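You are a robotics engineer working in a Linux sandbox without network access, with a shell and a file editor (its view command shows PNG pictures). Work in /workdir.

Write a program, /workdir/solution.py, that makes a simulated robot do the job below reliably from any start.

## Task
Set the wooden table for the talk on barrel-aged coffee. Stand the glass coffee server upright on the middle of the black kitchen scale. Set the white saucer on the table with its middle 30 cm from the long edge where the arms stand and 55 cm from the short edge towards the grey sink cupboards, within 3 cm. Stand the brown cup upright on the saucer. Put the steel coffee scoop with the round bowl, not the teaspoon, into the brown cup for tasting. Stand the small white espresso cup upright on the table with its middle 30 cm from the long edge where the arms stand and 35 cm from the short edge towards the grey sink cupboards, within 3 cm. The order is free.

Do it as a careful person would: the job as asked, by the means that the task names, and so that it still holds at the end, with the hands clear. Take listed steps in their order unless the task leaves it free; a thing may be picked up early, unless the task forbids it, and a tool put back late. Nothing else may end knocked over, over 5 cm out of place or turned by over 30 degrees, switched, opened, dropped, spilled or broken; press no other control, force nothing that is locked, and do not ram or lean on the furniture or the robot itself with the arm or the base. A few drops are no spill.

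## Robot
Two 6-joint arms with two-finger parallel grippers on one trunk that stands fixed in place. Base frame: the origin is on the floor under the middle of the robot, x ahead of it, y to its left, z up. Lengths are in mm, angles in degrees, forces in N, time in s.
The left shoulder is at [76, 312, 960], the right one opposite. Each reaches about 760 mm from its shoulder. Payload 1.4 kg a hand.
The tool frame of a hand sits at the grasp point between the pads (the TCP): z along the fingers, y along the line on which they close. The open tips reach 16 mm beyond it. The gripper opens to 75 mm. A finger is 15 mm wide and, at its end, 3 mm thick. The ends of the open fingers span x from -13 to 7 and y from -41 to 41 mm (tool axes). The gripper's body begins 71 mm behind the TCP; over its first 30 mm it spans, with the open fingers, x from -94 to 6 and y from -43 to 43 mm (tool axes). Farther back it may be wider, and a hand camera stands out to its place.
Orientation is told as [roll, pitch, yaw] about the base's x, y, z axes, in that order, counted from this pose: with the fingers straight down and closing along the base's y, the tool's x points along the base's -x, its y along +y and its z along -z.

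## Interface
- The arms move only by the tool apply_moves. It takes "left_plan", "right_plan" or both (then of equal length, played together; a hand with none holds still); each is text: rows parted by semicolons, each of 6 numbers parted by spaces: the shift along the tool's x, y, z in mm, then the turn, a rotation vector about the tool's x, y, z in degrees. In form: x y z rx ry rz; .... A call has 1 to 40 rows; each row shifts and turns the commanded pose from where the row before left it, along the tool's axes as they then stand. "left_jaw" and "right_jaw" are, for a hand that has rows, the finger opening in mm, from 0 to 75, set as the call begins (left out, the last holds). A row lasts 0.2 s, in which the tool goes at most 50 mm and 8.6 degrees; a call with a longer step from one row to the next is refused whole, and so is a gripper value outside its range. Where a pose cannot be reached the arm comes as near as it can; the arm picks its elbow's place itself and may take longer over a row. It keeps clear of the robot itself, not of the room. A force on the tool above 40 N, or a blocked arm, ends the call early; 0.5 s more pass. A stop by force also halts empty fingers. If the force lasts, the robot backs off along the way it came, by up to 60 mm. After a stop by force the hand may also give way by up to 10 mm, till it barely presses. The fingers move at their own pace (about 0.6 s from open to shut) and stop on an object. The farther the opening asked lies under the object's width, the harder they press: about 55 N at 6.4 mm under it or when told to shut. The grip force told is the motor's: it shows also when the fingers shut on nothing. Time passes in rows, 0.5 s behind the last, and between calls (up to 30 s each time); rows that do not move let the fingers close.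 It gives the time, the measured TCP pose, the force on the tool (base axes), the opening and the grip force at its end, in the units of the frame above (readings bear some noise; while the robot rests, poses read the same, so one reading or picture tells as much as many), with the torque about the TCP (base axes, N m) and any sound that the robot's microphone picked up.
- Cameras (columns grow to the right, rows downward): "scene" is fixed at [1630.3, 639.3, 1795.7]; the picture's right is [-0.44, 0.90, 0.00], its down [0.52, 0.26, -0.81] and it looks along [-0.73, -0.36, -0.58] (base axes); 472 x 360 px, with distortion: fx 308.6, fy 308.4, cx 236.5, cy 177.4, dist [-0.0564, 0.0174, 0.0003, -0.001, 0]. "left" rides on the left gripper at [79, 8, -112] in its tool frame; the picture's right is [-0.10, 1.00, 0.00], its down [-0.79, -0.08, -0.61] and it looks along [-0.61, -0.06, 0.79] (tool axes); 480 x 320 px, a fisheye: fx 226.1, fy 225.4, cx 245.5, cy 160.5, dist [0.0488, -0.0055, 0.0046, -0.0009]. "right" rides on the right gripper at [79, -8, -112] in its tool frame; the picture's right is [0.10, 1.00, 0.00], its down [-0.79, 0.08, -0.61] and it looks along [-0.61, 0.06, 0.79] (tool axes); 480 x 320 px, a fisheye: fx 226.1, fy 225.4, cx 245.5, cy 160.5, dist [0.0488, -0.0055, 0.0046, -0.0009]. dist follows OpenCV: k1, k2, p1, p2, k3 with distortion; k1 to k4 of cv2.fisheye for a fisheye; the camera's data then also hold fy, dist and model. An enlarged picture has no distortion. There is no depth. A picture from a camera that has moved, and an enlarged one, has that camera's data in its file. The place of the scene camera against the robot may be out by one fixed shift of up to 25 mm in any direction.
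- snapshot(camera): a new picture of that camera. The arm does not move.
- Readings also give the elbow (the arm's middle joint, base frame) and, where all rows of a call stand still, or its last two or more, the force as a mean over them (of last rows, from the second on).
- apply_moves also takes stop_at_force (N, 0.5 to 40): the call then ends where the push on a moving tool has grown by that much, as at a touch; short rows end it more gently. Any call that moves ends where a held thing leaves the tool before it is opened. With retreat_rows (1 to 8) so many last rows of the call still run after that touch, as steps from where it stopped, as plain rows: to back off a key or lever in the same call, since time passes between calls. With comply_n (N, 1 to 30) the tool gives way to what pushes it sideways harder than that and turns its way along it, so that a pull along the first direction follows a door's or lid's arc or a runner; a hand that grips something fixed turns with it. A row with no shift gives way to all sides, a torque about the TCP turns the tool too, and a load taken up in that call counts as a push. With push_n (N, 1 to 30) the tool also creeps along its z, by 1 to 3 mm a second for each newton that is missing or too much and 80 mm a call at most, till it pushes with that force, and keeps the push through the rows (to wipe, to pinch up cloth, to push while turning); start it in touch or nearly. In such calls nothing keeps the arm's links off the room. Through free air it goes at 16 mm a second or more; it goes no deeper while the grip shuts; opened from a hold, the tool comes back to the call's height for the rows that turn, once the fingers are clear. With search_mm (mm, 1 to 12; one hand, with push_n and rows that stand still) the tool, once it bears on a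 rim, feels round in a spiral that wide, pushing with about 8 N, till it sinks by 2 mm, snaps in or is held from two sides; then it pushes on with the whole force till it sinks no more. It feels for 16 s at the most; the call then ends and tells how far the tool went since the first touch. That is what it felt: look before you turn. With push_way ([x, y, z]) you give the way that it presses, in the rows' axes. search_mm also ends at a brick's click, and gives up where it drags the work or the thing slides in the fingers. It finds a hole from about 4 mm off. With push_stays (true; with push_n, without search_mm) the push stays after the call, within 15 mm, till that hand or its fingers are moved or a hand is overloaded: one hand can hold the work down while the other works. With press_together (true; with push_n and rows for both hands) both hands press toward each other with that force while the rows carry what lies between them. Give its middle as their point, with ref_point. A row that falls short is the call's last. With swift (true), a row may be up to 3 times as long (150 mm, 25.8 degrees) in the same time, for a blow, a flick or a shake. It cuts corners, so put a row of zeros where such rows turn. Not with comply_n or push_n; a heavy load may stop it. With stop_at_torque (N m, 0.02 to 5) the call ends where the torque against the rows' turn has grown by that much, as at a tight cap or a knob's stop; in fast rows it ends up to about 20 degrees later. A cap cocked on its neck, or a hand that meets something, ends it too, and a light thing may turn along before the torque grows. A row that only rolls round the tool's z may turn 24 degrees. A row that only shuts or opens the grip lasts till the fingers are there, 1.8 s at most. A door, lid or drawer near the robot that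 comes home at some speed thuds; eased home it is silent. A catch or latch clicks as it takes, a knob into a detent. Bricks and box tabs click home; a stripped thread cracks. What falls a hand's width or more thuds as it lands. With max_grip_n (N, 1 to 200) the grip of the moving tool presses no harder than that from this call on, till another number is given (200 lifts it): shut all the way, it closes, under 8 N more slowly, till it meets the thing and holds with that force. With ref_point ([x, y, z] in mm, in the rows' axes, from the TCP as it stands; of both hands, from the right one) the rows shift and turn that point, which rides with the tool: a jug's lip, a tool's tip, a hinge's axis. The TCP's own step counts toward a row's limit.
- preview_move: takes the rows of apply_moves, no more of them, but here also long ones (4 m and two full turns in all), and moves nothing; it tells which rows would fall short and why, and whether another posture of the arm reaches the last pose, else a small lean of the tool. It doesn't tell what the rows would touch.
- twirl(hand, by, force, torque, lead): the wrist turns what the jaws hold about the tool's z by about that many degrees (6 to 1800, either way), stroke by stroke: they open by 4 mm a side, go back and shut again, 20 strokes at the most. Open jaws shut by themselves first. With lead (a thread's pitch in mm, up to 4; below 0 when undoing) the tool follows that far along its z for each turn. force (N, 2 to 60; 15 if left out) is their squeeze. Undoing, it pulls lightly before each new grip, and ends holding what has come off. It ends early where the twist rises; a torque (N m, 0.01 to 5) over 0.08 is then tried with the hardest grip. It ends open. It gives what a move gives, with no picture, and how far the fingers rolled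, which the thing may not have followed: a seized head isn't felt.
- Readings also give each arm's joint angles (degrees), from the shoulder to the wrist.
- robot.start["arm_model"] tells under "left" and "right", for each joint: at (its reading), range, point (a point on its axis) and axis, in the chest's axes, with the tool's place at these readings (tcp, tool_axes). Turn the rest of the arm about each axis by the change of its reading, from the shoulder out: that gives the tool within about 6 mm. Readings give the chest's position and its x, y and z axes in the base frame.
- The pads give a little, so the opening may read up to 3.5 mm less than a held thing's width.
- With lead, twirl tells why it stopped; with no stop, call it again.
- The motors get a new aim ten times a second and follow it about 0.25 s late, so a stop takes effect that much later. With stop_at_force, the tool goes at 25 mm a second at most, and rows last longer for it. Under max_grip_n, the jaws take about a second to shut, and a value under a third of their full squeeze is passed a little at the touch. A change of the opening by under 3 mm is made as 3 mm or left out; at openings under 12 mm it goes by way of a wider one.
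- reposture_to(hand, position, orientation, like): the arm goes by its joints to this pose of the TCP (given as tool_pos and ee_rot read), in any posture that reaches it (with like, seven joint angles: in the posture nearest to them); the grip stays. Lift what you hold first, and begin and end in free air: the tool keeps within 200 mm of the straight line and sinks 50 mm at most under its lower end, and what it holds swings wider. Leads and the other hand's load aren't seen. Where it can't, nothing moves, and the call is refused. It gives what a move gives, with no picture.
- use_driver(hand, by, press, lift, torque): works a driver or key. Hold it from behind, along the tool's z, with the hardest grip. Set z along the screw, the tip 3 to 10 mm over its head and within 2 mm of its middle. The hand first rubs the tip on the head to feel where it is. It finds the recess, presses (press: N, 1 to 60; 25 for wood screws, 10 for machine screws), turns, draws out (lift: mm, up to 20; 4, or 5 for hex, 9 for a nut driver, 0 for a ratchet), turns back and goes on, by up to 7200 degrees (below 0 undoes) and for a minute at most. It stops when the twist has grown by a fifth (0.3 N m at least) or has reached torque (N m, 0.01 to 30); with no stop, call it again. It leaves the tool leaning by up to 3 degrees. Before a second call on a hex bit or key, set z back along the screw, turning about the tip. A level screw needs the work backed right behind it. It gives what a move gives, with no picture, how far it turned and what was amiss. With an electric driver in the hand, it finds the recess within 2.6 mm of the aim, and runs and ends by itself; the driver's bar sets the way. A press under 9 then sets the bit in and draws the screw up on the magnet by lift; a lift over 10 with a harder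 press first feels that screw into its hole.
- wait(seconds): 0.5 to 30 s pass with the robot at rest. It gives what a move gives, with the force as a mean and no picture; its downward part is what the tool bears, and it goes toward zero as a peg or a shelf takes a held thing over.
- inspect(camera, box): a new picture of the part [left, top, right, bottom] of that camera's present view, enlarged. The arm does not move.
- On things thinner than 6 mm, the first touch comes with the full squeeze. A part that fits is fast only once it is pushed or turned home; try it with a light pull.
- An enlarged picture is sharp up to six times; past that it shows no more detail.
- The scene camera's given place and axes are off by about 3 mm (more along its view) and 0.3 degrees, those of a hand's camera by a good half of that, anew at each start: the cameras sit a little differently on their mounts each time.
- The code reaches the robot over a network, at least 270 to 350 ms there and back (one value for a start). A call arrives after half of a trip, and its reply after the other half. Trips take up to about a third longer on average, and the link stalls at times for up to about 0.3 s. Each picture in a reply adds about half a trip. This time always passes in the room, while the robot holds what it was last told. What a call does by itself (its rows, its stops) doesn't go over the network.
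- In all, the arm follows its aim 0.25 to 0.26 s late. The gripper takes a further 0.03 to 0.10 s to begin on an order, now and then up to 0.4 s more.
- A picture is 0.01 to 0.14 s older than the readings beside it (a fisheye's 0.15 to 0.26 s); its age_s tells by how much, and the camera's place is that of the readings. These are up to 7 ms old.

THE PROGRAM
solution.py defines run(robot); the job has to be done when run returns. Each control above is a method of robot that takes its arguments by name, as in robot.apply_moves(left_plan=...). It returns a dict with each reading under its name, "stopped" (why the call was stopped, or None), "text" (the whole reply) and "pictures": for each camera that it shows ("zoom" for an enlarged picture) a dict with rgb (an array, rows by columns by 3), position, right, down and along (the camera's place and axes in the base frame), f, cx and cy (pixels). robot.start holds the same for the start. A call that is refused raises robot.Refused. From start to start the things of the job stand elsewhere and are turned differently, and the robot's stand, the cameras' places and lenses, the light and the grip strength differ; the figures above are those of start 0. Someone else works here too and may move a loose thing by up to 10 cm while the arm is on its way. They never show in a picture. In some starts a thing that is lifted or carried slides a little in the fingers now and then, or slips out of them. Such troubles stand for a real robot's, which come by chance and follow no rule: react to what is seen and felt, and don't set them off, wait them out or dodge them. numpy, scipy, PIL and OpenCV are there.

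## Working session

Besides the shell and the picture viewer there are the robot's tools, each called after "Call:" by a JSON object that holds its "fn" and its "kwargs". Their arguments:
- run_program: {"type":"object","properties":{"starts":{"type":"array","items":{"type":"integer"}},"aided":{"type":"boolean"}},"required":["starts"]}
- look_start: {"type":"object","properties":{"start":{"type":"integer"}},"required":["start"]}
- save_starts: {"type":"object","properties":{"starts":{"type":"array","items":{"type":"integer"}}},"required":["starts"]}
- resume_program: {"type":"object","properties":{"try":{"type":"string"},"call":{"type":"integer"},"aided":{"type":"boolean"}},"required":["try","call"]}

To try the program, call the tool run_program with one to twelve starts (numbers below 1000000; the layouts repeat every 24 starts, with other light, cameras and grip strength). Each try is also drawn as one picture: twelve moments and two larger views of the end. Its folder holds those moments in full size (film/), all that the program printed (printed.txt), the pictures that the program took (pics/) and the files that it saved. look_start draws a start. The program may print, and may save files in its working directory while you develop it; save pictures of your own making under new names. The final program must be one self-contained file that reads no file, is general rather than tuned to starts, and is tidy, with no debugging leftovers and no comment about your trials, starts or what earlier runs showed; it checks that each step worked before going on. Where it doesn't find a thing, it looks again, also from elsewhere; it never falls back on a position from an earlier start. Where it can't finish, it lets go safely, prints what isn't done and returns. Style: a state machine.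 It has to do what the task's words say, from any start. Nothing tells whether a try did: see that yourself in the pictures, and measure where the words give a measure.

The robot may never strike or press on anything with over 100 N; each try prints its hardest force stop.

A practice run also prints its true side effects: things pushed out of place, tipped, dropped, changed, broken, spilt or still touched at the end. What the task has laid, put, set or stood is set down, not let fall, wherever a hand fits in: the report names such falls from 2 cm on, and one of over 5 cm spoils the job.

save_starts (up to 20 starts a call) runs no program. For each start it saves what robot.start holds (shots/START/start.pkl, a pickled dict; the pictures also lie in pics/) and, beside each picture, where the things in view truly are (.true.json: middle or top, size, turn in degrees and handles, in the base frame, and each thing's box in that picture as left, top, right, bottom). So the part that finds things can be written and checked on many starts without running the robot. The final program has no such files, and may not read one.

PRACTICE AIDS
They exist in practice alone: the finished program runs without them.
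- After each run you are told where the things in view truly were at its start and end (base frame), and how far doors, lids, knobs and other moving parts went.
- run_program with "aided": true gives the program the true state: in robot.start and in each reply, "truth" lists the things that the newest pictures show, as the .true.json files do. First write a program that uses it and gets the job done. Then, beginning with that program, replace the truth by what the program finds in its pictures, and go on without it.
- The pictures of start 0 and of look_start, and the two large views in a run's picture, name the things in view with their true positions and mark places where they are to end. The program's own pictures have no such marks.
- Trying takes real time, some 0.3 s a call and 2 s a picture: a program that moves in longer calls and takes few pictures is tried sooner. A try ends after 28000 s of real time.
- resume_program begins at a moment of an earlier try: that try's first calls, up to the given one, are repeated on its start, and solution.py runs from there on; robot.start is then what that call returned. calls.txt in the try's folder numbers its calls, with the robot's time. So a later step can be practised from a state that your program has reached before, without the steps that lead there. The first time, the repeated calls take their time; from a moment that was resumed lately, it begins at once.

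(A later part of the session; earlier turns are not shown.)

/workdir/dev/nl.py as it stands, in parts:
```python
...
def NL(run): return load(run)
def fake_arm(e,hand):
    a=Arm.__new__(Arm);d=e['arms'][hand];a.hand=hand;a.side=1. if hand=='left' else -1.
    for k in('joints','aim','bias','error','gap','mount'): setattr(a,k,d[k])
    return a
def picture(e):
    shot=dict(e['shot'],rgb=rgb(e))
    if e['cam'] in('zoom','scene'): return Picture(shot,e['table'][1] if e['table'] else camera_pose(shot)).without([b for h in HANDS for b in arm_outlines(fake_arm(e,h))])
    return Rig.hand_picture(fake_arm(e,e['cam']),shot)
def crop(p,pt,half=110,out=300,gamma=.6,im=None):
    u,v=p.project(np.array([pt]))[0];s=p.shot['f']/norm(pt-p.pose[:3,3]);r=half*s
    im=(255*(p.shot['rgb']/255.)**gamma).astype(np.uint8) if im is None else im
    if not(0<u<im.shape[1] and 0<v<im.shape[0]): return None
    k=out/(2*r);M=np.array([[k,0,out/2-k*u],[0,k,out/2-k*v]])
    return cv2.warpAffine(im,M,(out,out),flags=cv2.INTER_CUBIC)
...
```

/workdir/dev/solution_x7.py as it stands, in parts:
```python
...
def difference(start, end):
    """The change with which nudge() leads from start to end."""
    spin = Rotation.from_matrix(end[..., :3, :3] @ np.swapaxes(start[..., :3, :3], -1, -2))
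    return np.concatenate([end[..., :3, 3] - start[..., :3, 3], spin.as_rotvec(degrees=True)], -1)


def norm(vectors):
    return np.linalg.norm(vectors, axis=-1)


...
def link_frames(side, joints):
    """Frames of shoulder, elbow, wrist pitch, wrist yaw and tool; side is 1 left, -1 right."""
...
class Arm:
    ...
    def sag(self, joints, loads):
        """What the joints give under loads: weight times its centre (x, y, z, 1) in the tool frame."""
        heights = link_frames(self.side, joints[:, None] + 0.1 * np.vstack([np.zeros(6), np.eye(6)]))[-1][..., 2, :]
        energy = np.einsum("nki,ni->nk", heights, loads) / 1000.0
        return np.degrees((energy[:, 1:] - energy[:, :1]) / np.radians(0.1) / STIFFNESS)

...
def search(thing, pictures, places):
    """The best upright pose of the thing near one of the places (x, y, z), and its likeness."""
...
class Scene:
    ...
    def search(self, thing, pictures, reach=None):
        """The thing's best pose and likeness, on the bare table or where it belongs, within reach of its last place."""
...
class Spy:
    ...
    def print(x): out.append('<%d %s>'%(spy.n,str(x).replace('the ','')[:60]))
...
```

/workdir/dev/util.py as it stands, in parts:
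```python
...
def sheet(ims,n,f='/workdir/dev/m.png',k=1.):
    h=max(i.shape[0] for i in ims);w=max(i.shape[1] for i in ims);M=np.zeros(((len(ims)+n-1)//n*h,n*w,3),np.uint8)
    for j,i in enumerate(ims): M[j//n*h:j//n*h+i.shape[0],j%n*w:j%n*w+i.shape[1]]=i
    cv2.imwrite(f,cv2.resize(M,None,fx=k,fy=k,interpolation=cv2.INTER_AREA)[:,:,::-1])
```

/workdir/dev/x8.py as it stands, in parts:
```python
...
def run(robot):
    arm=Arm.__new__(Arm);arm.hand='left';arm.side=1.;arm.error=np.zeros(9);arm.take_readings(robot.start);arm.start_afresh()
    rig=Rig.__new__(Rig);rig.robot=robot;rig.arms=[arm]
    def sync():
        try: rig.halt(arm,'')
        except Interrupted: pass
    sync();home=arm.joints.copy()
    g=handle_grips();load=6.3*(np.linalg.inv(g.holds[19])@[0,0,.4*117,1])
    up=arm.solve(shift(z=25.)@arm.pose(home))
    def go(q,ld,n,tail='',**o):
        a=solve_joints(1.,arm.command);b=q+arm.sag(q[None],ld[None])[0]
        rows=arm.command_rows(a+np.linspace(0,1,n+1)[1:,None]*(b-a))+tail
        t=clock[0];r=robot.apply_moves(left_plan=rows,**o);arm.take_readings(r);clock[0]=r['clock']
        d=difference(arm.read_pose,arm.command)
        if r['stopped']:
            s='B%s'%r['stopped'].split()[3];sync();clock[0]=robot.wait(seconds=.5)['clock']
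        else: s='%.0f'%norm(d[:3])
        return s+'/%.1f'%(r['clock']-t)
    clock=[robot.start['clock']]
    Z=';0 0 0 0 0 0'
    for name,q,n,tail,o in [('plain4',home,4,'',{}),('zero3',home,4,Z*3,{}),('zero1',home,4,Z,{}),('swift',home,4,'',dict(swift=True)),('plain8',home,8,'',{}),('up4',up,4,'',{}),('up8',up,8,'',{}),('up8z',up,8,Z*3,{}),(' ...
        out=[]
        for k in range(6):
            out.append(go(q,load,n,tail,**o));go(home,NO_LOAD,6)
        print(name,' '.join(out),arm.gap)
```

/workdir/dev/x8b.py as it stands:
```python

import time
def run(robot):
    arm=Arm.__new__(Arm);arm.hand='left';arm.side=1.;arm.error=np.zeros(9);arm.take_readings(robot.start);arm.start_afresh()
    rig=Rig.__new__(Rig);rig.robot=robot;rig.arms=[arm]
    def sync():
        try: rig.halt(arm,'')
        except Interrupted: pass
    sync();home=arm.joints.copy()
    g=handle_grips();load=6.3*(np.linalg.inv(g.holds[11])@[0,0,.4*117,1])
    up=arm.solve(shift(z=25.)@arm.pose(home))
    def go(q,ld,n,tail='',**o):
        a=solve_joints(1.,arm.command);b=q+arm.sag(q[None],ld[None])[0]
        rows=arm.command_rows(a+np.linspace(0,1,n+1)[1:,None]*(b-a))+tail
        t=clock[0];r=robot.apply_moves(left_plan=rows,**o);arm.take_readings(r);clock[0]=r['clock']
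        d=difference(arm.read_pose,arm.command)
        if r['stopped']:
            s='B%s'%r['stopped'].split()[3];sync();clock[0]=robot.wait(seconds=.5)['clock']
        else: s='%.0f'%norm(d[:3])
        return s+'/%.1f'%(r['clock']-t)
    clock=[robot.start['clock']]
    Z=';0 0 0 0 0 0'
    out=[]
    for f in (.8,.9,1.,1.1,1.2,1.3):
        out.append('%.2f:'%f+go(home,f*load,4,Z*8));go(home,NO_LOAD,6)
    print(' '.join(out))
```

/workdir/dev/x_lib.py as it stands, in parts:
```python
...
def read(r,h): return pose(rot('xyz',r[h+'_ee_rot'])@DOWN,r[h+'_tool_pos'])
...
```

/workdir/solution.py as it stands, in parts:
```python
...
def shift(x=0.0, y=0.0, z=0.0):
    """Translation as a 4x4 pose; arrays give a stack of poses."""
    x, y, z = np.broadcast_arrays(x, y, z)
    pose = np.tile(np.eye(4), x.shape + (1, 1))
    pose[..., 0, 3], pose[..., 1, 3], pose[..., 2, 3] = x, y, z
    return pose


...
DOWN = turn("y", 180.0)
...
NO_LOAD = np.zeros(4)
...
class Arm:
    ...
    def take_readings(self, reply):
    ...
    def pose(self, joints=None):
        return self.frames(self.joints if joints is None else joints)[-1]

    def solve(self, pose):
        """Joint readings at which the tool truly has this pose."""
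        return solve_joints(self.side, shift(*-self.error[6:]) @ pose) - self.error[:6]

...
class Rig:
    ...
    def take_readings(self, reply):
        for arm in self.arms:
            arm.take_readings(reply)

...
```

```bash
cd /workdir/dev; cat > t47.py <<'E'
from nl import *
import glob,os,re
np.set_printoptions(precision=1,suppress=True,linewidth=250)
rows=[]
for d in sorted(glob.glob('/workdir/runs/01[56]_*')):
    run=os.path.basename(d)
    L=pickle.load(open(d+'/log.pkl','rb'));nb=n=0;lags=[];tq=[]
    for e,f in zip(L,L[1:]):
        if e['kind']!='move': continue
        if e['thing']=='server' and e['holding'] and e['call']=='apply_moves' and e['state'] in('lift','watch','carry') and e['plan']['grip']>=7:
            h=e['hand'];a=fake_arm(e,h)
            load=6.3*(np.linalg.inv(e['plan']['hold'])@[0,0,.4*117,1])
            cmd=a.aim+a.bias+a.sag(a.aim[None],load[None])[0]
            C=link_frames(a.side,cmd)[-1]
            d1=difference(link_frames(a.side,f['arms'][h]['joints'])[-1],C)
            d2=difference(link_frames(a.side,f['arms'][h]['joints']+a.error[:6])[-1],C)
            n+=1;nb+=bool(e['stopped'])
            if not e['stopped']: lags.append([norm(d1[:3]),norm(d2[:3]),norm(d2[3:])]);hh=h;q=a.error
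    if n: print(run,hh,'n',n,'blocked',nb,'median',np.median(lags,0),'max',np.max(lags,0),'err',q[:6])
E
python t47.py
```

```text
015_start26 left n 28 blocked 0 median [46.8 42.3 12.3] max [84.2 82.  14.7] err [-0.7  0.5 -0.6 -0.4  2.7  1.4]
015_start27 left n 15 blocked 0 median [46.3 54.8  8.7] max [59.  69.8 11.1] err [-0.1  0.4  0.2  1.4  2.   1. ]
015_start28 left n 14 blocked 0 median [51.5 58.1 14.3] max [67.9 75.3 16.4] err [-0.4  0.2 -0.2  2.   1.6  0.5]
015_start29 left n 13 blocked 0 median [42.9 34.8  9.1] max [72.9 62.6 11.2] err [-0.2 -0.5 -0.3 -0.8  0.5 -5.8]
015_start30 left n 32 blocked 0 median [67.4 68.  11.9] max [84.6 85.5 14.1] err [-0.3  0.1 -0.3  0.5  1.6 -1.3]
015_start31 left n 85 blocked 10 median [74.1 82.1 12.7] max [89.1 97.  14.4] err [ 0.4  1.4 -0.9 -0.   0.1  3. ]
015_start38 left n 13 blocked 0 median [66.2 56.2 10.5] max [78.2 67.8 15.8] err [-0.3 -0.7  0.  -0.8  1.6  5.3]
015_start39 left n 13 blocked 0 median [49.1 36.7  6.8] max [71.4 55.2  9. ] err [ 0.   0.  -0.4 -3.2 -0.5 -3.4]
015_start40 left n 70 blocked 0 median [69.5 66.9 10.3] max [89.  86.2 13. ] err [ 0.   0.9 -0.8 -1.2 -0.1  1.7]
015_start41 left n 16 blocked 0 median [53.5 47.7 12.6] max [68.9 61.7 13.8] err [-0.9  0.2 -0.3 -1.5  2.6  2.3]
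015_start42 left n 11 blocked 0 median [43.9 35.1  5.2] max [71.4 61.4 11.4] err [ 0.3 -0.3  0.1 -1.8 -1.   2.6]
015_start43 left n 16 blocked 0 median [61.  53.2 11.8] max [75.7 65.3 14.2] err [-0.5 -0.5 -0.2 -0.9  1.9 -1.7]
016_start44 left n 25 blocked 0 median [54.  56.4 10.1] max [59.1 61.4 11.1] err [-0.1  0.6 -0.8  1.   0.6 -1.2]
016_start45 left n 14 blocked 0 median [53.2 40.7  7.9] max [55.3 43.2  8.7] err [ 0.2 -0.2 -0.  -3.3 -1.9  3.9]
016_start46 left n 12 blocked 0 median [44.9 30.5 10.9] max [62.2 44.6 12. ] err [-0.1 -0.3 -0.8 -2.9  0.6 -2.7]
016_start47 left n 44 blocked 15 median [69.1 82.  14.8] max [78.5 92.3 16.4] err [-0.8  0.4 -0.7  3.8  2.1  1. ]
016_start48 left n 10 blocked 0 median [66.  50.8  8.3] max [68.7 52.7  9.2] err [-0.1 -0.5 -0.2 -2.2  0.   0.7]
016_start49 left n 12 blocked 0 median [68.2 79.9 15.2] max [70.1 82.2 16.1] err [-0.6 -0.1  0.2  2.9  1.8 -1.8]
016_start56 left n 25 blocked 0 median [49.  49.5 12.5] max [78.3 77.7 16. ] err [ 0.3  0.5 -0.4  0.4 -0.8  0.6]
016_start57 left n 17 blocked 0 median [44.4 59.5 10.6] max [58.2 74.9 12.4] err [ 0.5  0.2  0.4  3.3 -0.8  0.4]
016_start58 left n 15 blocked 0 median [62.2 56.7 10.1] max [70.5 65.1 13.3] err [-0.3  0.  -0.3 -0.7  0.3  2.2]
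016_start59 left n 12 blocked 0 median [70.1 45.8  8. ] max [75.  51.7  9.4] err [ 0.4  0.2 -0.7 -5.  -1.4  0.3]
016_start60 left n 12 blocked 0 median [42.4 31.8  4.5] max [63.2 46.2  6.6] err [-0.3  0.1 -0.5 -3.9  0.2  1.3]
016_start61 left n 24 blocked 0 median [37.9 54.  13.1] max [60.  82.2 15.5] err [-0.3  1.1  0.1  3.3  2.   3.3]
```

```bash
cd /workdir/dev; cat > t48.py <<'E'
from nl import *
import glob,os,re
np.set_printoptions(precision=1,suppress=True,linewidth=250)
rows=[]
for d in sorted(glob.glob('/workdir/runs/01[56]_*')):
    run=os.path.basename(d)
    L=pickle.load(open(d+'/log.pkl','rb'))
    for i,(e,f) in enumerate(zip(L,L[1:])):
        if e['kind']!='move': continue
        if e['thing']=='server' and e['holding'] and e['call']=='apply_moves' and e['state'] in('lift','watch','carry') and e['plan']['grip']>=7:
            h=e['hand'];a=fake_arm(e,h)
            load=6.3*(np.linalg.inv(e['plan']['hold'])@[0,0,.4*117,1])
            cmd=a.aim+a.bias+a.sag(a.aim[None],load[None])[0]
            C=link_frames(a.side,cmd)[-1]
            q=f['arms'][h]['joints']
            d1=difference(link_frames(a.side,q)[-1],C)
            d2=difference(link_frames(a.side,q+a.error[:6])[-1],C)
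            t=e['truth']['coffee server']
            F=eval(re.search(h+r'_wrist_force: (.*)',e['text']).group(1))
            if not e['stopped'] and norm(d2[:3])>68: rows.append((run[4:],e['n'],round(norm(d1[:3])),round(norm(d2[:3])),round(t['centre'][2]-960),t['tilt'],F[2]))
import collections
by=collections.defaultdict(list)
for r in rows: by[r[0]].append('%d:%d/%d z%d t%d'%r[1:6])
for k,v in by.items(): print(k,' | '.join(v[:14]))
E
python t48.py
```

```text
start26 174:72/69 z37 t3 | 177:71/68 z39 t3 | 178:76/73 z39 t3 | 181:76/73 z38 t3 | 182:75/73 z37 t2 | 393:76/74 z23 t5 | 394:81/78 z24 t6 | 396:84/82 z25 t7 | 397:72/70 z41 t7 | 399:77/75 z29 t7 | 400:78/75 z30 t7
start27 164:58/68 z39 t2 | 168:59/70 z42 t2
start28 107:65/73 z36 t5 | 110:65/73 z35 t5 | 111:68/75 z26 t6 | 113:68/75 z32 t5 | 114:67/74 z34 t5
start30 95:76/76 z3 t2 | 96:74/75 z12 t5 | 99:69/70 z22 t3 | 103:67/68 z24 t4 | 106:70/70 z17 t5 | 107:68/68 z34 t4 | 120:73/74 z22 t5 | 121:77/78 z28 t5 | 122:80/81 z27 t5 | 123:81/81 z30 t5 | 124:79/80 z11 t5 | 175:85/86 z2 t3 | 176:83/83 z19 t2 | 179:82/83 z22 t2
start31 110:71/76 z4 t5 | 111:72/78 z5 t6 | 114:72/78 z6 t7 | 115:74/80 z11 t13 | 116:74/80 z11 t14 | 117:74/80 z11 t14 | 118:76/81 z11 t13 | 119:77/83 z11 t13 | 120:68/74 z8 t10 | 121:63/69 z9 t11 | 181:63/70 z10 t4 | 184:62/70 z12 t4 | 185:70/78 z35 t3 | 188:76/84 z35 t4
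start40 106:75/75 z10 t2 | 108:74/74 z20 t1 | 160:71/68 z37 t2 | 163:71/68 z37 t2 | 168:73/71 z8 t2 | 169:77/75 z9 t2 | 170:76/74 z14 t1 | 219:75/70 z5 t1 | 222:79/74 z6 t1 | 227:86/81 z20 t2 | 230:86/81 z20 t2 | 231:86/81 z20 t2 | 232:86/81 z30 t2 | 233:87/82 z32 t2
start47 182:57/72 z0 t0 | 185:58/73 z1 t1 | 186:72/88 z3 t2 | 187:70/85 z14 t1 | 238:61/77 z1 t2 | 293:57/72 z1 t1 | 294:75/90 z2 t3 | 295:76/91 z12 t3 | 345:56/70 z2 t2 | 346:71/85 z3 t4 | 347:73/87 z5 t5 | 402:59/73 z0 t1 | 403:73/87 z4 t2 | 404:79/92 z3 t2
start49 111:70/81 z2 t3 | 112:69/80 z11 t3 | 115:69/80 z13 t3 | 116:68/80 z31 t3 | 119:70/82 z22 t3 | 120:67/80 z37 t2 | 123:67/80 z34 t3 | 124:69/82 z34 t3 | 127:69/82 z35 t3 | 128:64/77 z36 t3 | 131:58/71 z37 t2
start56 113:78/78 z3 t2 | 114:77/76 z16 t2 | 117:77/76 z16 t2 | 278:71/72 z5 t4 | 281:72/72 z10 t4
start57 141:52/68 z37 t3 | 144:55/72 z35 t3 | 146:56/73 z36 t3 | 147:58/75 z34 t3
start61 174:52/72 z42 t1 | 177:52/72 z43 t1 | 178:58/80 z43 t1 | 181:60/82 z44 t1 | 183:60/82 z43 t1
```

```bash
cd /workdir; python3 - <<'E'
s=open('dev/x8.py').read()
i=s.index("    for name,q,n,tail,o in")
s=s[:i]+'''    def rep(q,ld):
        b=q+arm.sag(q[None],ld[None])[0];C=link_frames(1.,b)[-1]
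        t=clock[0]
        try: r=robot.reposture_to(hand='left',position=(C[:3,3]+[0,0,900]).tolist(),orientation=Rotation.from_matrix((C@DOWN)[:3,:3]).as_euler('xyz',degrees=True).tolist(),like=arm.readings)
        except robot.Refused as x: return str(x)[:80]
        arm.take_readings(r);clock[0]=r['clock'];arm.command=C
        d=difference(arm.read_pose,C);z=arm.read_pose[2,3]-arm.pose(home)[2,3]
        return '%s lag%.0f z%.0f dt%.1f F%.1f'%(r['stopped'],norm(d[:3]),z,r['clock']-t,r['left_wrist_force'][2])
    high=arm.solve(shift(z=48.)@arm.pose(home))
    print('rep',rep(home,load),'|',rep(up,load),'|',rep(high,load),'|',rep(high,load),'|',rep(up,load),'|',rep(home,NO_LOAD))
    out=[]
    for k in range(3):
        out.append(go(high,load,10,Z*3));out.append('z%.0f'%(arm.read_pose[2,3]-arm.pose(home)[2,3]));go(home,NO_LOAD,10)
    print('high zero',out);out=[]
    for k in range(4):
        out.append(go(high,load,8));out.append('z%.0f'%(arm.read_pose[2,3]-arm.pose(home)[2,3]));go(home,NO_LOAD,10)
    print('high',out,arm.gap)
'''
open('dev/x8b.py','w').write(s)
E
cat src/*.py dev/x8b.py > solution.py; python3 -c "import solution"
```

```text
(no output)
```

Call:
{"fn": "resume_program", "kwargs": {"try": "016_start47", "call": 129}}

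```text
start 47: the program ran to its end; ended at 289 s after 31 calls; force stops 0; side effects: server is still touched; picture: runs/020_start47/film.png
truly, at the start (base frame, mm): coffee server middle [436.0, -80.0, 960.0], turned 100.0 degrees; kitchen scale pan top [638.0, 111.0, 918.0], turned -90.0 degrees; saucer middle [659.0, -65.0, 910.0], turned -2.0 degrees; tasting table top [800.0, -125.0, 900.0], turned -90.0 degrees; coffee cup middle [373.0, -258.0, 929.0], turned 163.0 degrees; espresso cup middle [561.0, -452.0, 922.0], turned 159.0 degrees; coffee scoop middle [411.0, 105.0, 912.0], turned -35.0 degrees; kitchen scale middle [620.0, 111.0, 909.0], turned -90.0 degrees; server lid middle [434.0, -69.0, 1017.0], turned 101.0 degrees
truly, at the end (base frame, mm): coffee server middle [418.0, -70.0, 964.0], turned 57.0 degrees; kitchen scale pan top [638.0, 111.0, 918.0], turned -90.0 degrees; saucer middle [659.0, -65.0, 910.0], turned -2.0 degrees; tasting table top [800.0, -125.0, 900.0], turned -90.0 degrees; coffee cup middle [373.0, -258.0, 929.0], turned 163.0 degrees; espresso cup middle [612.0, -380.0, 922.0], turned 160.0 degrees; coffee scoop middle [411.0, 105.0, 912.0], turned -35.0 degrees; server lid middle [427.0, -57.0, 1021.0], turned 57.0 degrees; kitchen scale middle [620.0, 111.0, 909.0], turned -90.0 degrees
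rep None lag62 z5 dt2.2 F-3.2 | None lag84 z8 dt1.1 F-11.0 | None lag78 z37 dt1.1 F-8.9 | None lag78 z37 dt1.0 F-8.1 | None lag61 z31 dt1.2 F-2.5 | None lag5 z0 dt1.2 F4.0
high zero ['B13/3.9', 'z5', 'B13/4.0', 'z5', 'B13/4.0', 'z5']
high ['77/2.5', 'z38', 'B8/2.9', 'z10', '77/2.5', 'z38', 'B8/2.9', 'z17'] 9.5
```

```bash
cd /workdir/dev; cat > t49.py <<'E'
from nl import *
import glob,os,re
np.set_printoptions(precision=1,suppress=True,linewidth=250)
for d in sorted(glob.glob('/workdir/runs/01[2356]_*')) if len(sys.argv)<2 else ['/workdir/runs/'+a for a in sys.argv[1:]]:
    run=os.path.basename(d)
    if not os.path.exists(d+'/log.pkl'): continue
    L=pickle.load(open(d+'/log.pkl','rb'));last=None;show=0
    for e in L:
        t=e['truth'].get('coffee server');l=e['truth'].get('server lid')
        if not t or e['thing']!='server' or not e['holding'] or e['plan']['grip']<7: last=None;continue
        a=e['arms'][e['hand']]
        cur=(e['n'],e['state'][:5],'tcp%.0f'%a['tool'][2,3],'z%.0f'%(t['centre'][2]-960),'t%d'%t['tilt'],'lid%s'%(l and l.get('tilt')),'gap%.1f'%a['gap'])
        if last and t['tilt']>=12 and last[1]<12 and not show: print(run,*last[0]);show=1
        if show and e['kind']=='move': print('    ',*cur);show=show+1 if show<3 else 0
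        if e['kind']=='move' or not last: last=(cur,t['tilt'])
E
python t49.py
```

```text
013_start26 544 lift tcp69 z45 t8 lid8 gap11.7
     545 lift tcp120 z12 t15 lid15 gap11.0
     546 carry tcp90 z13 t9 lid9 gap11.0
     547 carry tcp88 z15 t8 lid8 gap11.0
013_start26 602 lift tcp119 z46 t9 lid9 gap10.6
     603 lift tcp124 z13 t16 lid16 gap10.6
     604 carry tcp96 z16 t7 lid7 gap10.6
     605 carry tcp92 z15 t6 lid6 gap10.6
013_start27 586 lift tcp71 z40 t8 lid8 gap11.8
     587 lift tcp121 z11 t14 lid14 gap10.9
     588 carry tcp95 z4 t4 lid4 gap10.9
     589 carry tcp82 z4 t4 lid4 gap10.9
013_start28 108 lift tcp82 z19 t5 lid5 gap11.3
     115 carry tcp92 z-1 t101 lid101 gap11.3
     116 carry tcp174 z-1 t101 lid101 gap0.0
013_start29 225 lift tcp73 z40 t6 lid6 gap11.6
     226 lift tcp117 z10 t12 lid12 gap11.2
     227 carry tcp91 z11 t4 lid4 gap11.2
     228 carry tcp85 z5 t6 lid6 gap11.2
013_start29 272 lift tcp73 z47 t4 lid4 gap12.0
     273 lift tcp120 z10 t12 lid12 gap11.6
     274 carry tcp90 z15 t3 lid3 gap11.6
     275 carry tcp88 z15 t3 lid3 gap11.6
013_start31 141 lift tcp77 z1 t2 lid2 gap11.0
     142 carry tcp74 z10 t12 lid12 gap11.0
     143 carry tcp96 z10 t13 lid13 gap10.2
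     144 carry tcp94 z11 t13 lid13 gap9.9
013_start33 386 lift tcp70 z33 t11 lid11 gap11.6
     387 lift tcp111 z11 t15 lid15 gap10.6
     388 carry tcp89 z8 t10 lid10 gap10.6
     389 carry tcp86 z11 t10 lid10 gap10.6
013_start33 438 lift tcp70 z38 t7 lid7 gap12.0
     439 lift tcp112 z10 t13 lid13 gap11.2
     440 carry tcp84 z5 t6 lid6 gap11.2
     441 carry tcp75 z5 t6 lid6 gap11.6
013_start34 141 lift tcp71 z40 t6 lid6 gap11.4
     142 lift tcp116 z10 t12 lid12 gap10.9
     143 carry tcp88 z13 t6 lid6 gap10.9
     144 carry tcp89 z6 t7 lid7 gap10.9
013_start34 367 lift tcp69 z40 t8 lid8 gap12.0
     368 lift tcp114 z11 t14 lid14 gap11.2
     369 carry tcp88 z16 t6 lid6 gap11.4
     370 carry tcp89 z7 t8 lid8 gap11.4
013_start36 322 carry tcp126 z75 t9 lid9 gap10.1
     323 carry tcp155 z30 t16 lid16 gap10.1
     324 carry tcp113 z8 t10 lid10 gap10.1
     325 carry tcp84 z12 t9 lid9 gap10.1
013_start36 387 carry tcp128 z80 t4 lid4 gap11.0
     388 carry tcp158 z28 t14 lid14 gap11.0
     389 carry tcp110 z11 t6 lid6 gap11.0
     390 carry tcp85 z17 t5 lid5 gap11.0
013_start36 516 carry tcp127 z81 t2 lid2 gap11.7
     517 carry tcp154 z30 t12 lid12 gap11.7
     518 carry tcp105 z9 t9 lid9 gap11.7
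     519 carry tcp83 z15 t8 lid8 gap11.0
015_start31 114 watch tcp84 z6 t7 lid7 gap10.6
     115 carry tcp87 z11 t13 lid13 gap10.6
     116 lift tcp98 z11 t14 lid14 gap10.2
     117 lift tcp98 z11 t14 lid14 gap10.1
015_start40 732 watch tcp108 z34 t1 lid1 gap11.6
     733 carry tcp109 z30 t13 lid13 gap11.6
     735 watch tcp115 z28 t14 lid14 gap10.0
     736 watch tcp113 z28 t13 lid13 gap10.0
016_start44 104 watch tcp85 z15 t1 lid1 gap11.5
     105 carry tcp86 z34 t19 lid19 gap11.5
     106 lift tcp114 z34 t19 lid19 gap10.5
     107 lift tcp114 z33 t19 lid19 gap10.5
016_start56 117 watch tcp87 z16 t2 lid2 gap11.1
     118 carry tcp87 z25 t44 lid48 gap11.1
     119 lift tcp139 z25 t44 lid48 gap10.1
     120 lift tcp139 z25 t44 lid49 gap10.1
016_start61 105 carry tcp97 z43 t1 lid1 gap11.8
     108 carry tcp106 z24 t38 lid38 gap11.8
     109 lift tcp120 z24 t38 lid38 gap10.3
     110 lift tcp120 z24 t38 lid38 gap9.9
```

```bash
cd /workdir/dev; cat > t50.py <<'E'
from nl import *
np.set_printoptions(precision=0,suppress=True,linewidth=250)
run,a,b=sys.argv[1],int(sys.argv[2]),int(sys.argv[3])
L=pickle.load(open('/workdir/runs/'+run+'/log.pkl','rb'))
import re
for e,f in zip(L,L[1:]):
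    if not a<=e['n']<=b: continue
    t=e['truth'].get('coffee server');l=e['truth'].get('server lid');h=e['hand']
    if e['kind']=='move':
        A=f['arms'][h];print(e['n'],e['state'][:6],'tcp',A['tool'][:3,3],'gap',A['gap'],'srv',np.array(t['centre'])-[0,0,900],t['tilt'],'lid',np.array(l['centre'])-[0,0,900],l['tilt'],'F',re.search(h+r'_wrist_force: (.*)',e['text']).group(1),'T',re.search(h+r'_wrist_torque: (.*)',e['text']).group(1),e['clock'])
print(t)
E
python t50.py 016_start56 112 135;python t50.py 016_start61 103 122;python t50.py 016_start44 102 116
```

```text
112 lift tcp [390.   7.  73.] gap 11.1 srv [466.  -3.  63.] 2 lid [476.  -2. 121.] 2 F [-1.3, -3.1, -5.6] T [0.17, 0.5, 0.04] 195.4
113 lift tcp [388.   3.  74.] gap 11.1 srv [465.  -7.  63.] 2 lid [475.  -6. 121.] 2 F [-0.9, -0.1, -10.3] T [0.09, 0.42, 0.03] 197.3
114 lift tcp [386.   1.  87.] gap 11.1 srv [462.  -9.  76.] 2 lid [472.  -8. 134.] 2 F [-3.1, -2.0, -9.7] T [0.1, 0.31, -0.02] 198.4
117 watch tcp [384.   2.  87.] gap 11.1 srv [460.  -7.  76.] 2 lid [471.  -6. 134.] 2 F [-0.1, -0.4, -7.9] T [-0.02, 0.4, -0.02] 200.8
118 carry tcp [431.  30. 139.] gap 10.1 srv [491.  32.  85.] 44 lid [522.  67. 120.] 48 F [-6.6, -4.9, -0.6] T [-0.02, 0.16, 0.05] 203.2
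119 lift tcp [431.  30. 139.] gap 10.1 srv [491.  32.  85.] 44 lid [522.  67. 120.] 48 F [-4.3, -4.4, 0.3] T [0.02, 0.18, 0.0] 204.2
120 lift tcp [432.  31. 138.] gap 10.1 srv [493.  33.  85.] 44 lid [523.  68. 120.] 49 F [-3.0, -2.9, -1.0] T [-0.14, 0.35, -0.09] 205.3
121 lift tcp [435.  34. 137.] gap 10.1 srv [496.  37.  85.] 43 lid [527.  71. 120.] 49 F [-3.3, -3.2, -0.5] T [-0.15, 0.26, -0.08] 207.0
122 watch tcp [434.  35. 135.] gap 10.1 srv [497.  37.  85.] 43 lid [527.  71. 120.] 50 F [-4.7, -3.5, 3.2] T [-0.2, 0.17, -0.11] 208.6
123 carry tcp [413.  21. 124.] gap 10.1 srv [482.  28.  82.] 34 lid [507.  57. 124.] 54 F [4.3, 3.0, 0.2] T [0.27, -0.27, -0.02] 210.7
124 watch tcp [407.  18. 119.] gap 10.3 srv [478.  25.  80.] 30 lid [501.  52. 125.] 55 F [4.0, 3.1, 0.4] T [0.24, -0.36, 0.01] 211.8
125 watch tcp [407.  17. 118.] gap 10.1 srv [477.  24.  80.] 30 lid [501.  51. 125.] 55 F [2.7, 2.3, 0.9] T [0.2, -0.37, 0.06] 212.8
126 set_do tcp [403.  16. 113.] gap 10.1 srv [474.  23.  78.] 27 lid [496.  48. 125.] 58 F [-1.6, -1.5, 6.9] T [-0.07, -0.19, -0.19] 214.9
127 set_do tcp [379.  17.  82.] gap 10.9 srv [456.  13.  65.] 6 lid [470.  17. 119.] 62 F [-4.3, -2.5, 10.1] T [0.41, -0.32, 0.05] 218.8
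128 let_go tcp [375.  11.  61.] gap 25.4 srv [457.   7.  60.] 0 lid [469.   4. 115.] 60 F [-1.4, 1.2, 5.2] T [0.03, -0.08, 0.07] 220.0
129 let_go tcp [375.  11.  61.] gap 25.4 srv [457.   7.  60.] 0 lid [469.   4. 115.] 60 F [-2.0, 1.0, 5.5] T [0.05, -0.09, 0.13] 221.1
130 let_go tcp [376.  11.  61.] gap 25.4 srv [457.   7.  60.] 0 lid [469.   4. 115.] 61 F [0.2, 0.3, 2.8] T [0.12, -0.1, 0.14] 222.2
131 let_go tcp [353. -31.  63.] gap 25.6 srv [434. -28.  60.] 0 lid [447. -28. 114.] 61 F [5.3, 5.4, 2.7] T [0.06, 0.0, 0.05] 224.6
132 back_o tcp [354. -41. 111.] gap 25.6 srv [424. -34.  60.] 0 lid [436. -35. 114.] 62 F [-0.8, 0.9, -2.7] T [-0.1, 0.15, -0.02] 226.7
104 watch tcp [504. 283.  97.] gap 11.8 srv [568. 292.  94.] 1 lid [579. 297. 152.] 1 F [1.0, -0.6, -5.0] T [-0.19, 0.35, -0.08] 188.8
105 carry tcp [513. 287. 106.] gap 11.8 srv [576. 298. 103.] 1 lid [588. 303. 161.] 1 F [0.1, 1.0, -5.5] T [-0.19, 0.45, -0.07] 190.4
108 carry tcp [532. 296. 120.] gap 10.3 srv [592. 281.  84.] 38 lid [622. 251. 125.] 38 F [-4.7, -5.6, -7.0] T [0.01, 0.19, 0.08] 193.3
109 lift tcp [532. 296. 120.] gap 9.9 srv [592. 281.  84.] 38 lid [622. 251. 125.] 38 F [-3.5, -1.4, -6.2] T [0.03, 0.2, 0.02] 194.4
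110 lift tcp [532. 297. 119.] gap 9.9 srv [592. 281.  84.] 38 lid [622. 252. 125.] 38 F [-0.8, 0.4, -1.8] T [0.03, 0.38, 0.11] 195.5
111 lift tcp [533. 295. 119.] gap 10.3 srv [593. 282.  84.] 37 lid [623. 253. 125.] 37 F [5.2, 6.3, 2.8] T [0.21, 0.28, 0.17] 196.9
112 watch tcp [532. 295. 117.] gap 9.9 srv [593. 282.  83.] 37 lid [622. 252. 125.] 37 F [-2.7, -0.7, -2.2] T [0.05, 0.0, 0.14] 198.4
113 carry tcp [509. 287. 103.] gap 10.3 srv [576. 279.  80.] 33 lid [599. 249. 126.] 33 F [4.0, 2.6, 0.8] T [0.14, -0.15, 0.21] 200.4
114 watch tcp [494. 281.  93.] gap 10.3 srv [561. 282.  76.] 25 lid [584. 263. 127.] 25 F [-2.3, -1.5, -1.6] T [-0.13, -0.26, 0.05] 202.1
115 watch tcp [492. 278.  91.] gap 10.3 srv [559. 281.  75.] 24 lid [582. 264. 127.] 24 F [-0.6, 0.5, -2.2] T [-0.11, -0.25, 0.05] 203.1
116 set_do tcp [484. 270.  80.] gap 10.3 srv [550. 282.  71.] 16 lid [568. 271. 126.] 16 F [-0.2, 3.1, 4.7] T [-0.01, -0.11, 0.13] 205.1
117 set_do tcp [480. 266.  73.] gap 10.6 srv [542. 284.  67.] 11 lid [558. 280. 124.] 11 F [1.3, 1.2, 5.1] T [-0.22, -0.61, -0.13] 208.6
118 let_go tcp [471. 268.  60.] gap 25.5 srv [536. 291.  60.] 0 lid [546. 297. 118.] 0 F [-5.6, -1.6, 5.2] T [0.17, -0.5, 0.24] 209.9
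119 let_go tcp [471. 268.  60.] gap 25.5 srv [536. 291.  60.] 0 lid [546. 297. 118.] 0 F [-5.1, -1.3, 4.7] T [0.16, -0.48, 0.27] 211.0
120 let_go tcp [470. 268.  59.] gap 25.5 srv [537. 291.  60.] 0 lid [546. 297. 117.] 0 F [-5.2, -1.5, 3.4] T [0.05, -0.48, 0.18] 212.0
121 let_go tcp [436. 303.  62.] gap 25.5 srv [521. 289.  60.] 0 lid [532. 291. 117.] 0 F [-3.3, -3.7, -1.6] T [-0.02, -0.03, -0.04] 214.3
122 back_o tcp [459. 314. 121.] gap 25.5 srv [521. 289.  60.] 0 lid [532. 291. 117.] 0 F [4.6, 2.9, -0.4] T [0.0, 0.06, 0.02] 216.6
{'name': 'coffee server', 'centre': [521.0, 289.0, 960.0], 'size': [147.0, 124.0, 119.0], 'yaw': 12.0, 'tilt': 0, 'foot_top_z': [900.0, 1019.0], 'handles': [[457.0, 276.0, 970.0]]}
104 watch tcp [512. 325.  86.] gap 11.5 srv [498. 257.  75.] 1 lid [498. 246. 133.] 1 F [0.5, -0.5, -8.3] T [0.49, -0.09, 0.09] 197.4
105 carry tcp [575. 350. 114.] gap 10.5 srv [561. 282.  94.] 19 lid [576. 262. 147.] 19 F [1.1, -1.1, -4.7] T [0.41, -0.02, -0.04] 199.9
106 lift tcp [576. 350. 114.] gap 10.5 srv [562. 282.  94.] 19 lid [576. 262. 147.] 19 F [-3.0, -1.1, -6.8] T [0.42, -0.09, 0.05] 201.1
107 lift tcp [575. 350. 112.] gap 10.5 srv [562. 282.  93.] 19 lid [576. 262. 146.] 19 F [-2.4, -1.5, -5.4] T [0.41, -0.07, 0.05] 202.2
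108 lift tcp [576. 350. 109.] gap 10.5 srv [562. 283.  89.] 19 lid [577. 263. 142.] 19 F [1.6, -1.0, -3.9] T [0.43, -0.02, 0.04] 203.3
109 watch tcp [576. 352. 108.] gap 10.5 srv [562. 284.  87.] 20 lid [577. 264. 140.] 20 F [0.7, -0.5, -3.7] T [0.41, -0.01, 0.0] 204.4
110 carry tcp [541. 339.  94.] gap 10.5 srv [528. 275.  73.] 18 lid [541. 254. 126.] 18 F [5.4, 1.8, -2.8] T [0.34, 0.0, -0.03] 206.5
111 watch tcp [537. 335.  94.] gap 10.5 srv [524. 271.  73.] 18 lid [537. 250. 126.] 18 F [6.0, 2.4, -3.4] T [0.32, -0.06, 0.05] 207.6
112 watch tcp [536. 336.  94.] gap 10.5 srv [523. 271.  73.] 18 lid [537. 250. 126.] 18 F [5.9, 2.0, -4.0] T [0.4, -0.18, 0.08] 208.8
113 set_do tcp [536. 332.  90.] gap 10.5 srv [523. 268.  71.] 15 lid [534. 248. 126.] 15 F [0.9, 1.6, 2.2] T [0.12, 0.11, -0.04] 210.9
114 set_do tcp [535. 334.  87.] gap 10.5 srv [523. 268.  71.] 15 lid [534. 248. 126.] 15 F [-0.1, 2.1, 2.7] T [-0.3, -0.16, -0.05] 213.9
115 let_go tcp [530. 336.  74.] gap 26.2 srv [511. 275.  60.] 0 lid [509. 264. 117.] 0 F [0.1, 1.3, 2.4] T [-0.08, 0.12, -0.03] 215.2
116 let_go tcp [530. 336.  74.] gap 26.2 srv [511. 275.  60.] 0 lid [509. 264. 117.] 0 F [0.2, 2.1, 3.5] T [-0.12, 0.11, 0.02] 216.3
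{'name': 'coffee server', 'centre': [511.0, 275.0, 960.0], 'size': [147.0, 124.0, 119.0], 'yaw': -103.0, 'tilt': 0, 'foot_top_z': [900.0, 1019.0], 'handles': [[526.0, 339.0, 970.0]]}Traceback (most recent call last):
  File "/workdir/dev/t50.py", line 10, in <module>
    A=f['arms'][h];print(e['n'],e['state'][:6],'tcp',A['tool'][:3,3],'gap',A['gap'],'srv',np.array(t['centre'])-[0,0,900],t['tilt'],'lid',np.array(l['centre'])-[0,0,900],l['tilt'],'F',re.search(h+r'_wrist_force: (.*)',e['text']).group(1),'T',re.search(h+r'_wrist_torque: (.*)',e['text']).group(1),e['clock'])
      ~~~~~~~~~^^^
KeyError: None
```

```bash
cd /workdir/dev; cat t45.py; python - <<'E'
from nl import *
L=pickle.load(open('/workdir/runs/016_start56/log.pkl','rb'))
print([(e['n'],e['cam'],e['state'][:5]) for e in L if e['kind']=='pic' and 105<e['n']<200])
E
```

```text
from t43 import *
ims=[];run=sys.argv[1];name=sys.argv[2];L=NL(run)
for n in sys.argv[3:]:
    k=[k for k,e in enumerate(L) if e['n']==int(n) and e['kind']=='pic'][0];e=L[k]
    sc=scene_at(e);t=[t for t in sc.things if t.name==name][0];p=picture(e);T=[u for u in true_scene(e).things if u.name==name][0].pose
    views=sc.views_of(t,[p]);P,score=polish(t,t.pose,views,8. if e['state']=='set_down' else 5.)
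    print(n,e['state'],'belief-true',difference(T,t.pose),'fit-true',difference(T,P),'%.2f'%score,'true score',likeness(t,T[None],views),'seen',tally(body_votes,t,T[None],views)[1])
    im=(255*(p.shot['rgb']/255.)**.5).astype(np.uint8);im=(im*(0.7+0.3*views[0].visible[...,None])).astype(np.uint8)
    s=2;im=cv2.resize(im,None,fx=s,fy=s,interpolation=cv2.INTER_CUBIC)
    for Q,c in((T,(0,255,0)),(P,(255,0,0))):
        for u,v in p.project(apply(Q,np.vstack([thing_balls(t)[:,:3]]+([t.handle[0]] if t.handle else [])))): cv2.circle(im,(int(s*u),int(s*v)),2,c,-1)
    u,v=(p.project(T[None,:3,3]+[0,0,50])[0]*s).astype(int);h=300
    im=np.pad(im,((h,h),(h,h),(0,0)))[max(v,0):max(v,0)+2*h,max(u,0):max(u,0)+2*h];im=cv2.resize(im,(500,500));cv2.putText(im,n,(3,14),0,.5,(0,255,0),1);ims.append(im)
sheet(ims,3)
[(108, 'zoom', 'grasp'), (109, 'right', 'grasp'), (115, 'right', 'watch'), (116, 'zoom', 'watch'), (135, 'left', 'look_'), (137, 'left', 'look_'), (139, 'left', 'look_'), (141, 'left', 'look_'), (144, 'right', 'look_'), (146, 'right', 'look_'), (148, 'right', 'look_'), (150, 'right', 'look_'), (152, 'zoom', 'surve'), (153, 'zoom', 'surve'), (154, 'zoom', 'surve'), (155, 'zoom', 'surve'), (156, 'zoom', 'surve'), (157, 'zoom', 'surve'), (158, 'zoom', 'surve'), (159, 'zoom', 'surve'), (160, 'zoom', 'surve'), (161, 'zoom', 'surve'), (162, 'zoom', 'surve'), (163, 'zoom', 'surve'), (165, 'zoom', 'appro'), (169, 'zoom', 'grasp'), (170, 'left', 'grasp'), (173, 'zoom', 'grasp'), (174, 'left', 'grasp'), (180, 'zoom', 'watch'), (183, 'zoom', 'watch'), (186, 'zoom', 'watch'), (191, 'zoom', 'adjus'), (199, 'zoom', 'surve')]
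```

```bash
cd /workdir/dev; python - <<'E'
from nl import *
L=pickle.load(open('/workdir/runs/016_start56/log.pkl','rb'))
ims=[]
for e in L:
    if e['kind']=='pic' and (e['n'] in(109,115,116) or 135<=e['n']<=163 or (e['thing']=='server' and 200<e['n']<275)):
        p=picture(e);t=e['truth']['coffee server'];c=np.array(t['centre'])-[0,0,900]+[*e['arms']['left']['error'][6:8],20]
        im=crop(p,c,110,300,.5)
        if im is not None: cv2.putText(im,'%d %s'%(e['n'],e['cam']),(3,14),0,.5,(0,255,0),1);ims.append(im)
print(len(ims));sheet(ims[:20],5)
E
```

```text
Traceback (most recent call last):
  File "<stdin>", line 6, in <module>
  File "/workdir/dev/nl.py", line 9, in picture
    shot=dict(e['shot'],rgb=rgb(e))
                            ~~~^^^
  File "/workdir/dev/show.py", line 11, in rgb
    def rgb(e): return cv2.imread(e['file'])[:,:,::-1].copy()
                                  ~^^^^^^^^
KeyError: 'file'
```

View /workdir/dev/m.png

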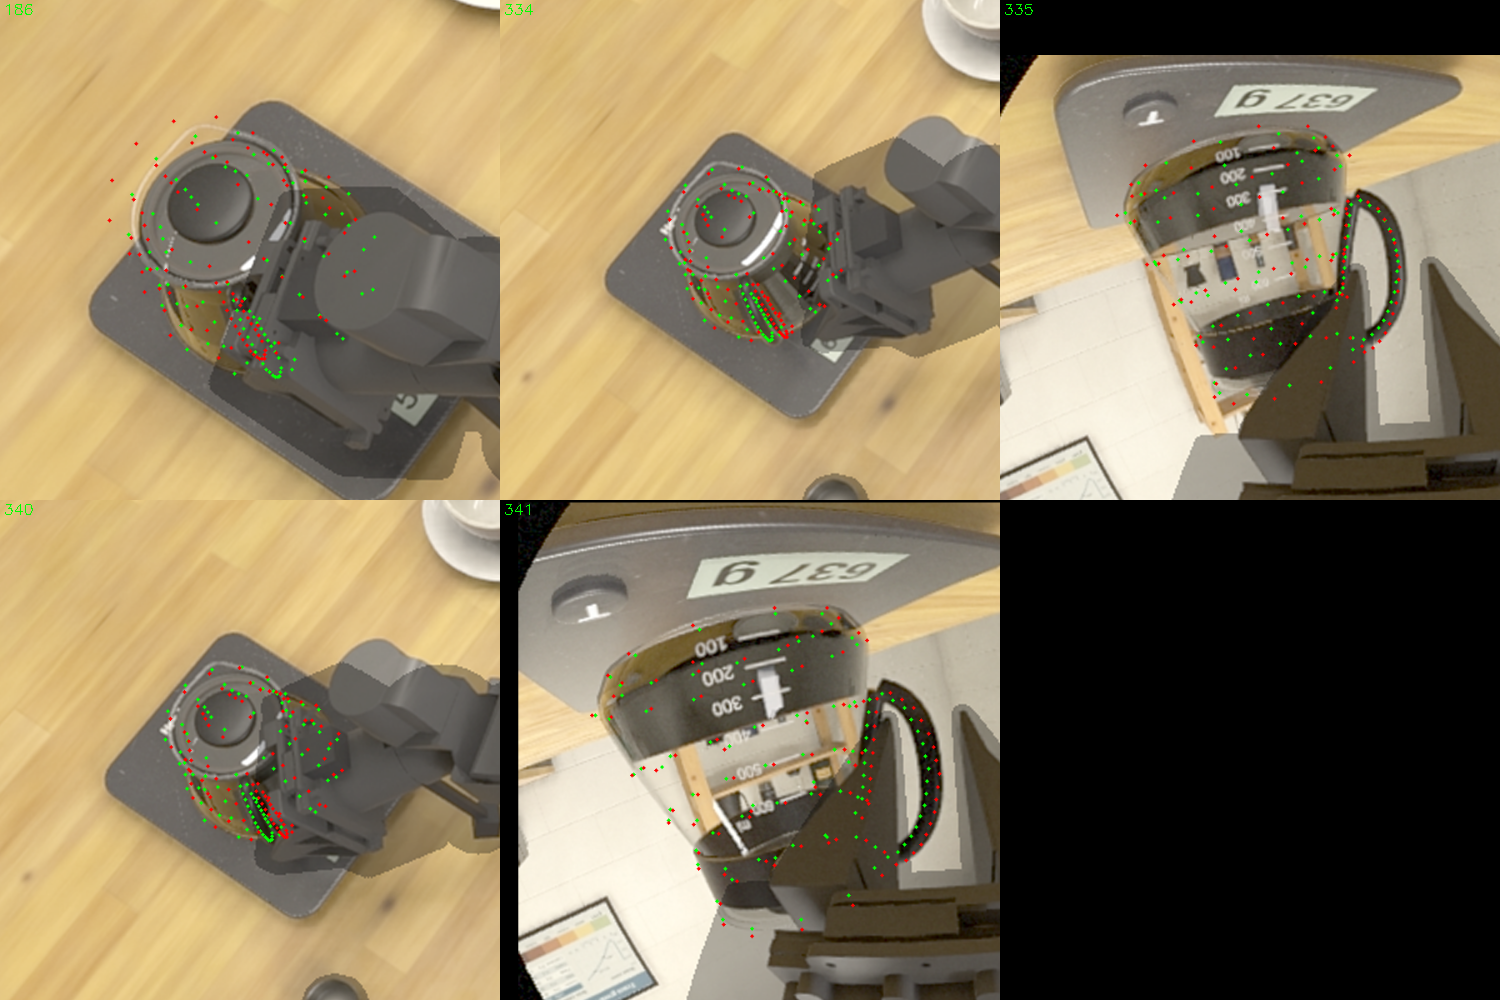

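```bash
cd /workdir/dev; python - <<'E'
from nl import *
L=NL('016_start56')
ims=[]
for e in L:
    if e['kind']=='pic' and (e['n'] in(115,) or 135<=e['n']<=163 or (e['thing']=='server' and 200<e['n']<275)):
        p=picture(e);t=e['truth']['coffee server'];c=np.array(t['centre'])-[0,0,900]+[*e['arms']['left']['error'][6:8],20]
        im=crop(p,c,100,300,.5)
        if im is not None: cv2.putText(im,'%d %s'%(e['n'],e['cam']),(3,14),0,.5,(0,255,0),1);ims.append(im)
print(len(ims));sheet(ims[:15],5)
E
```

```text
20
```

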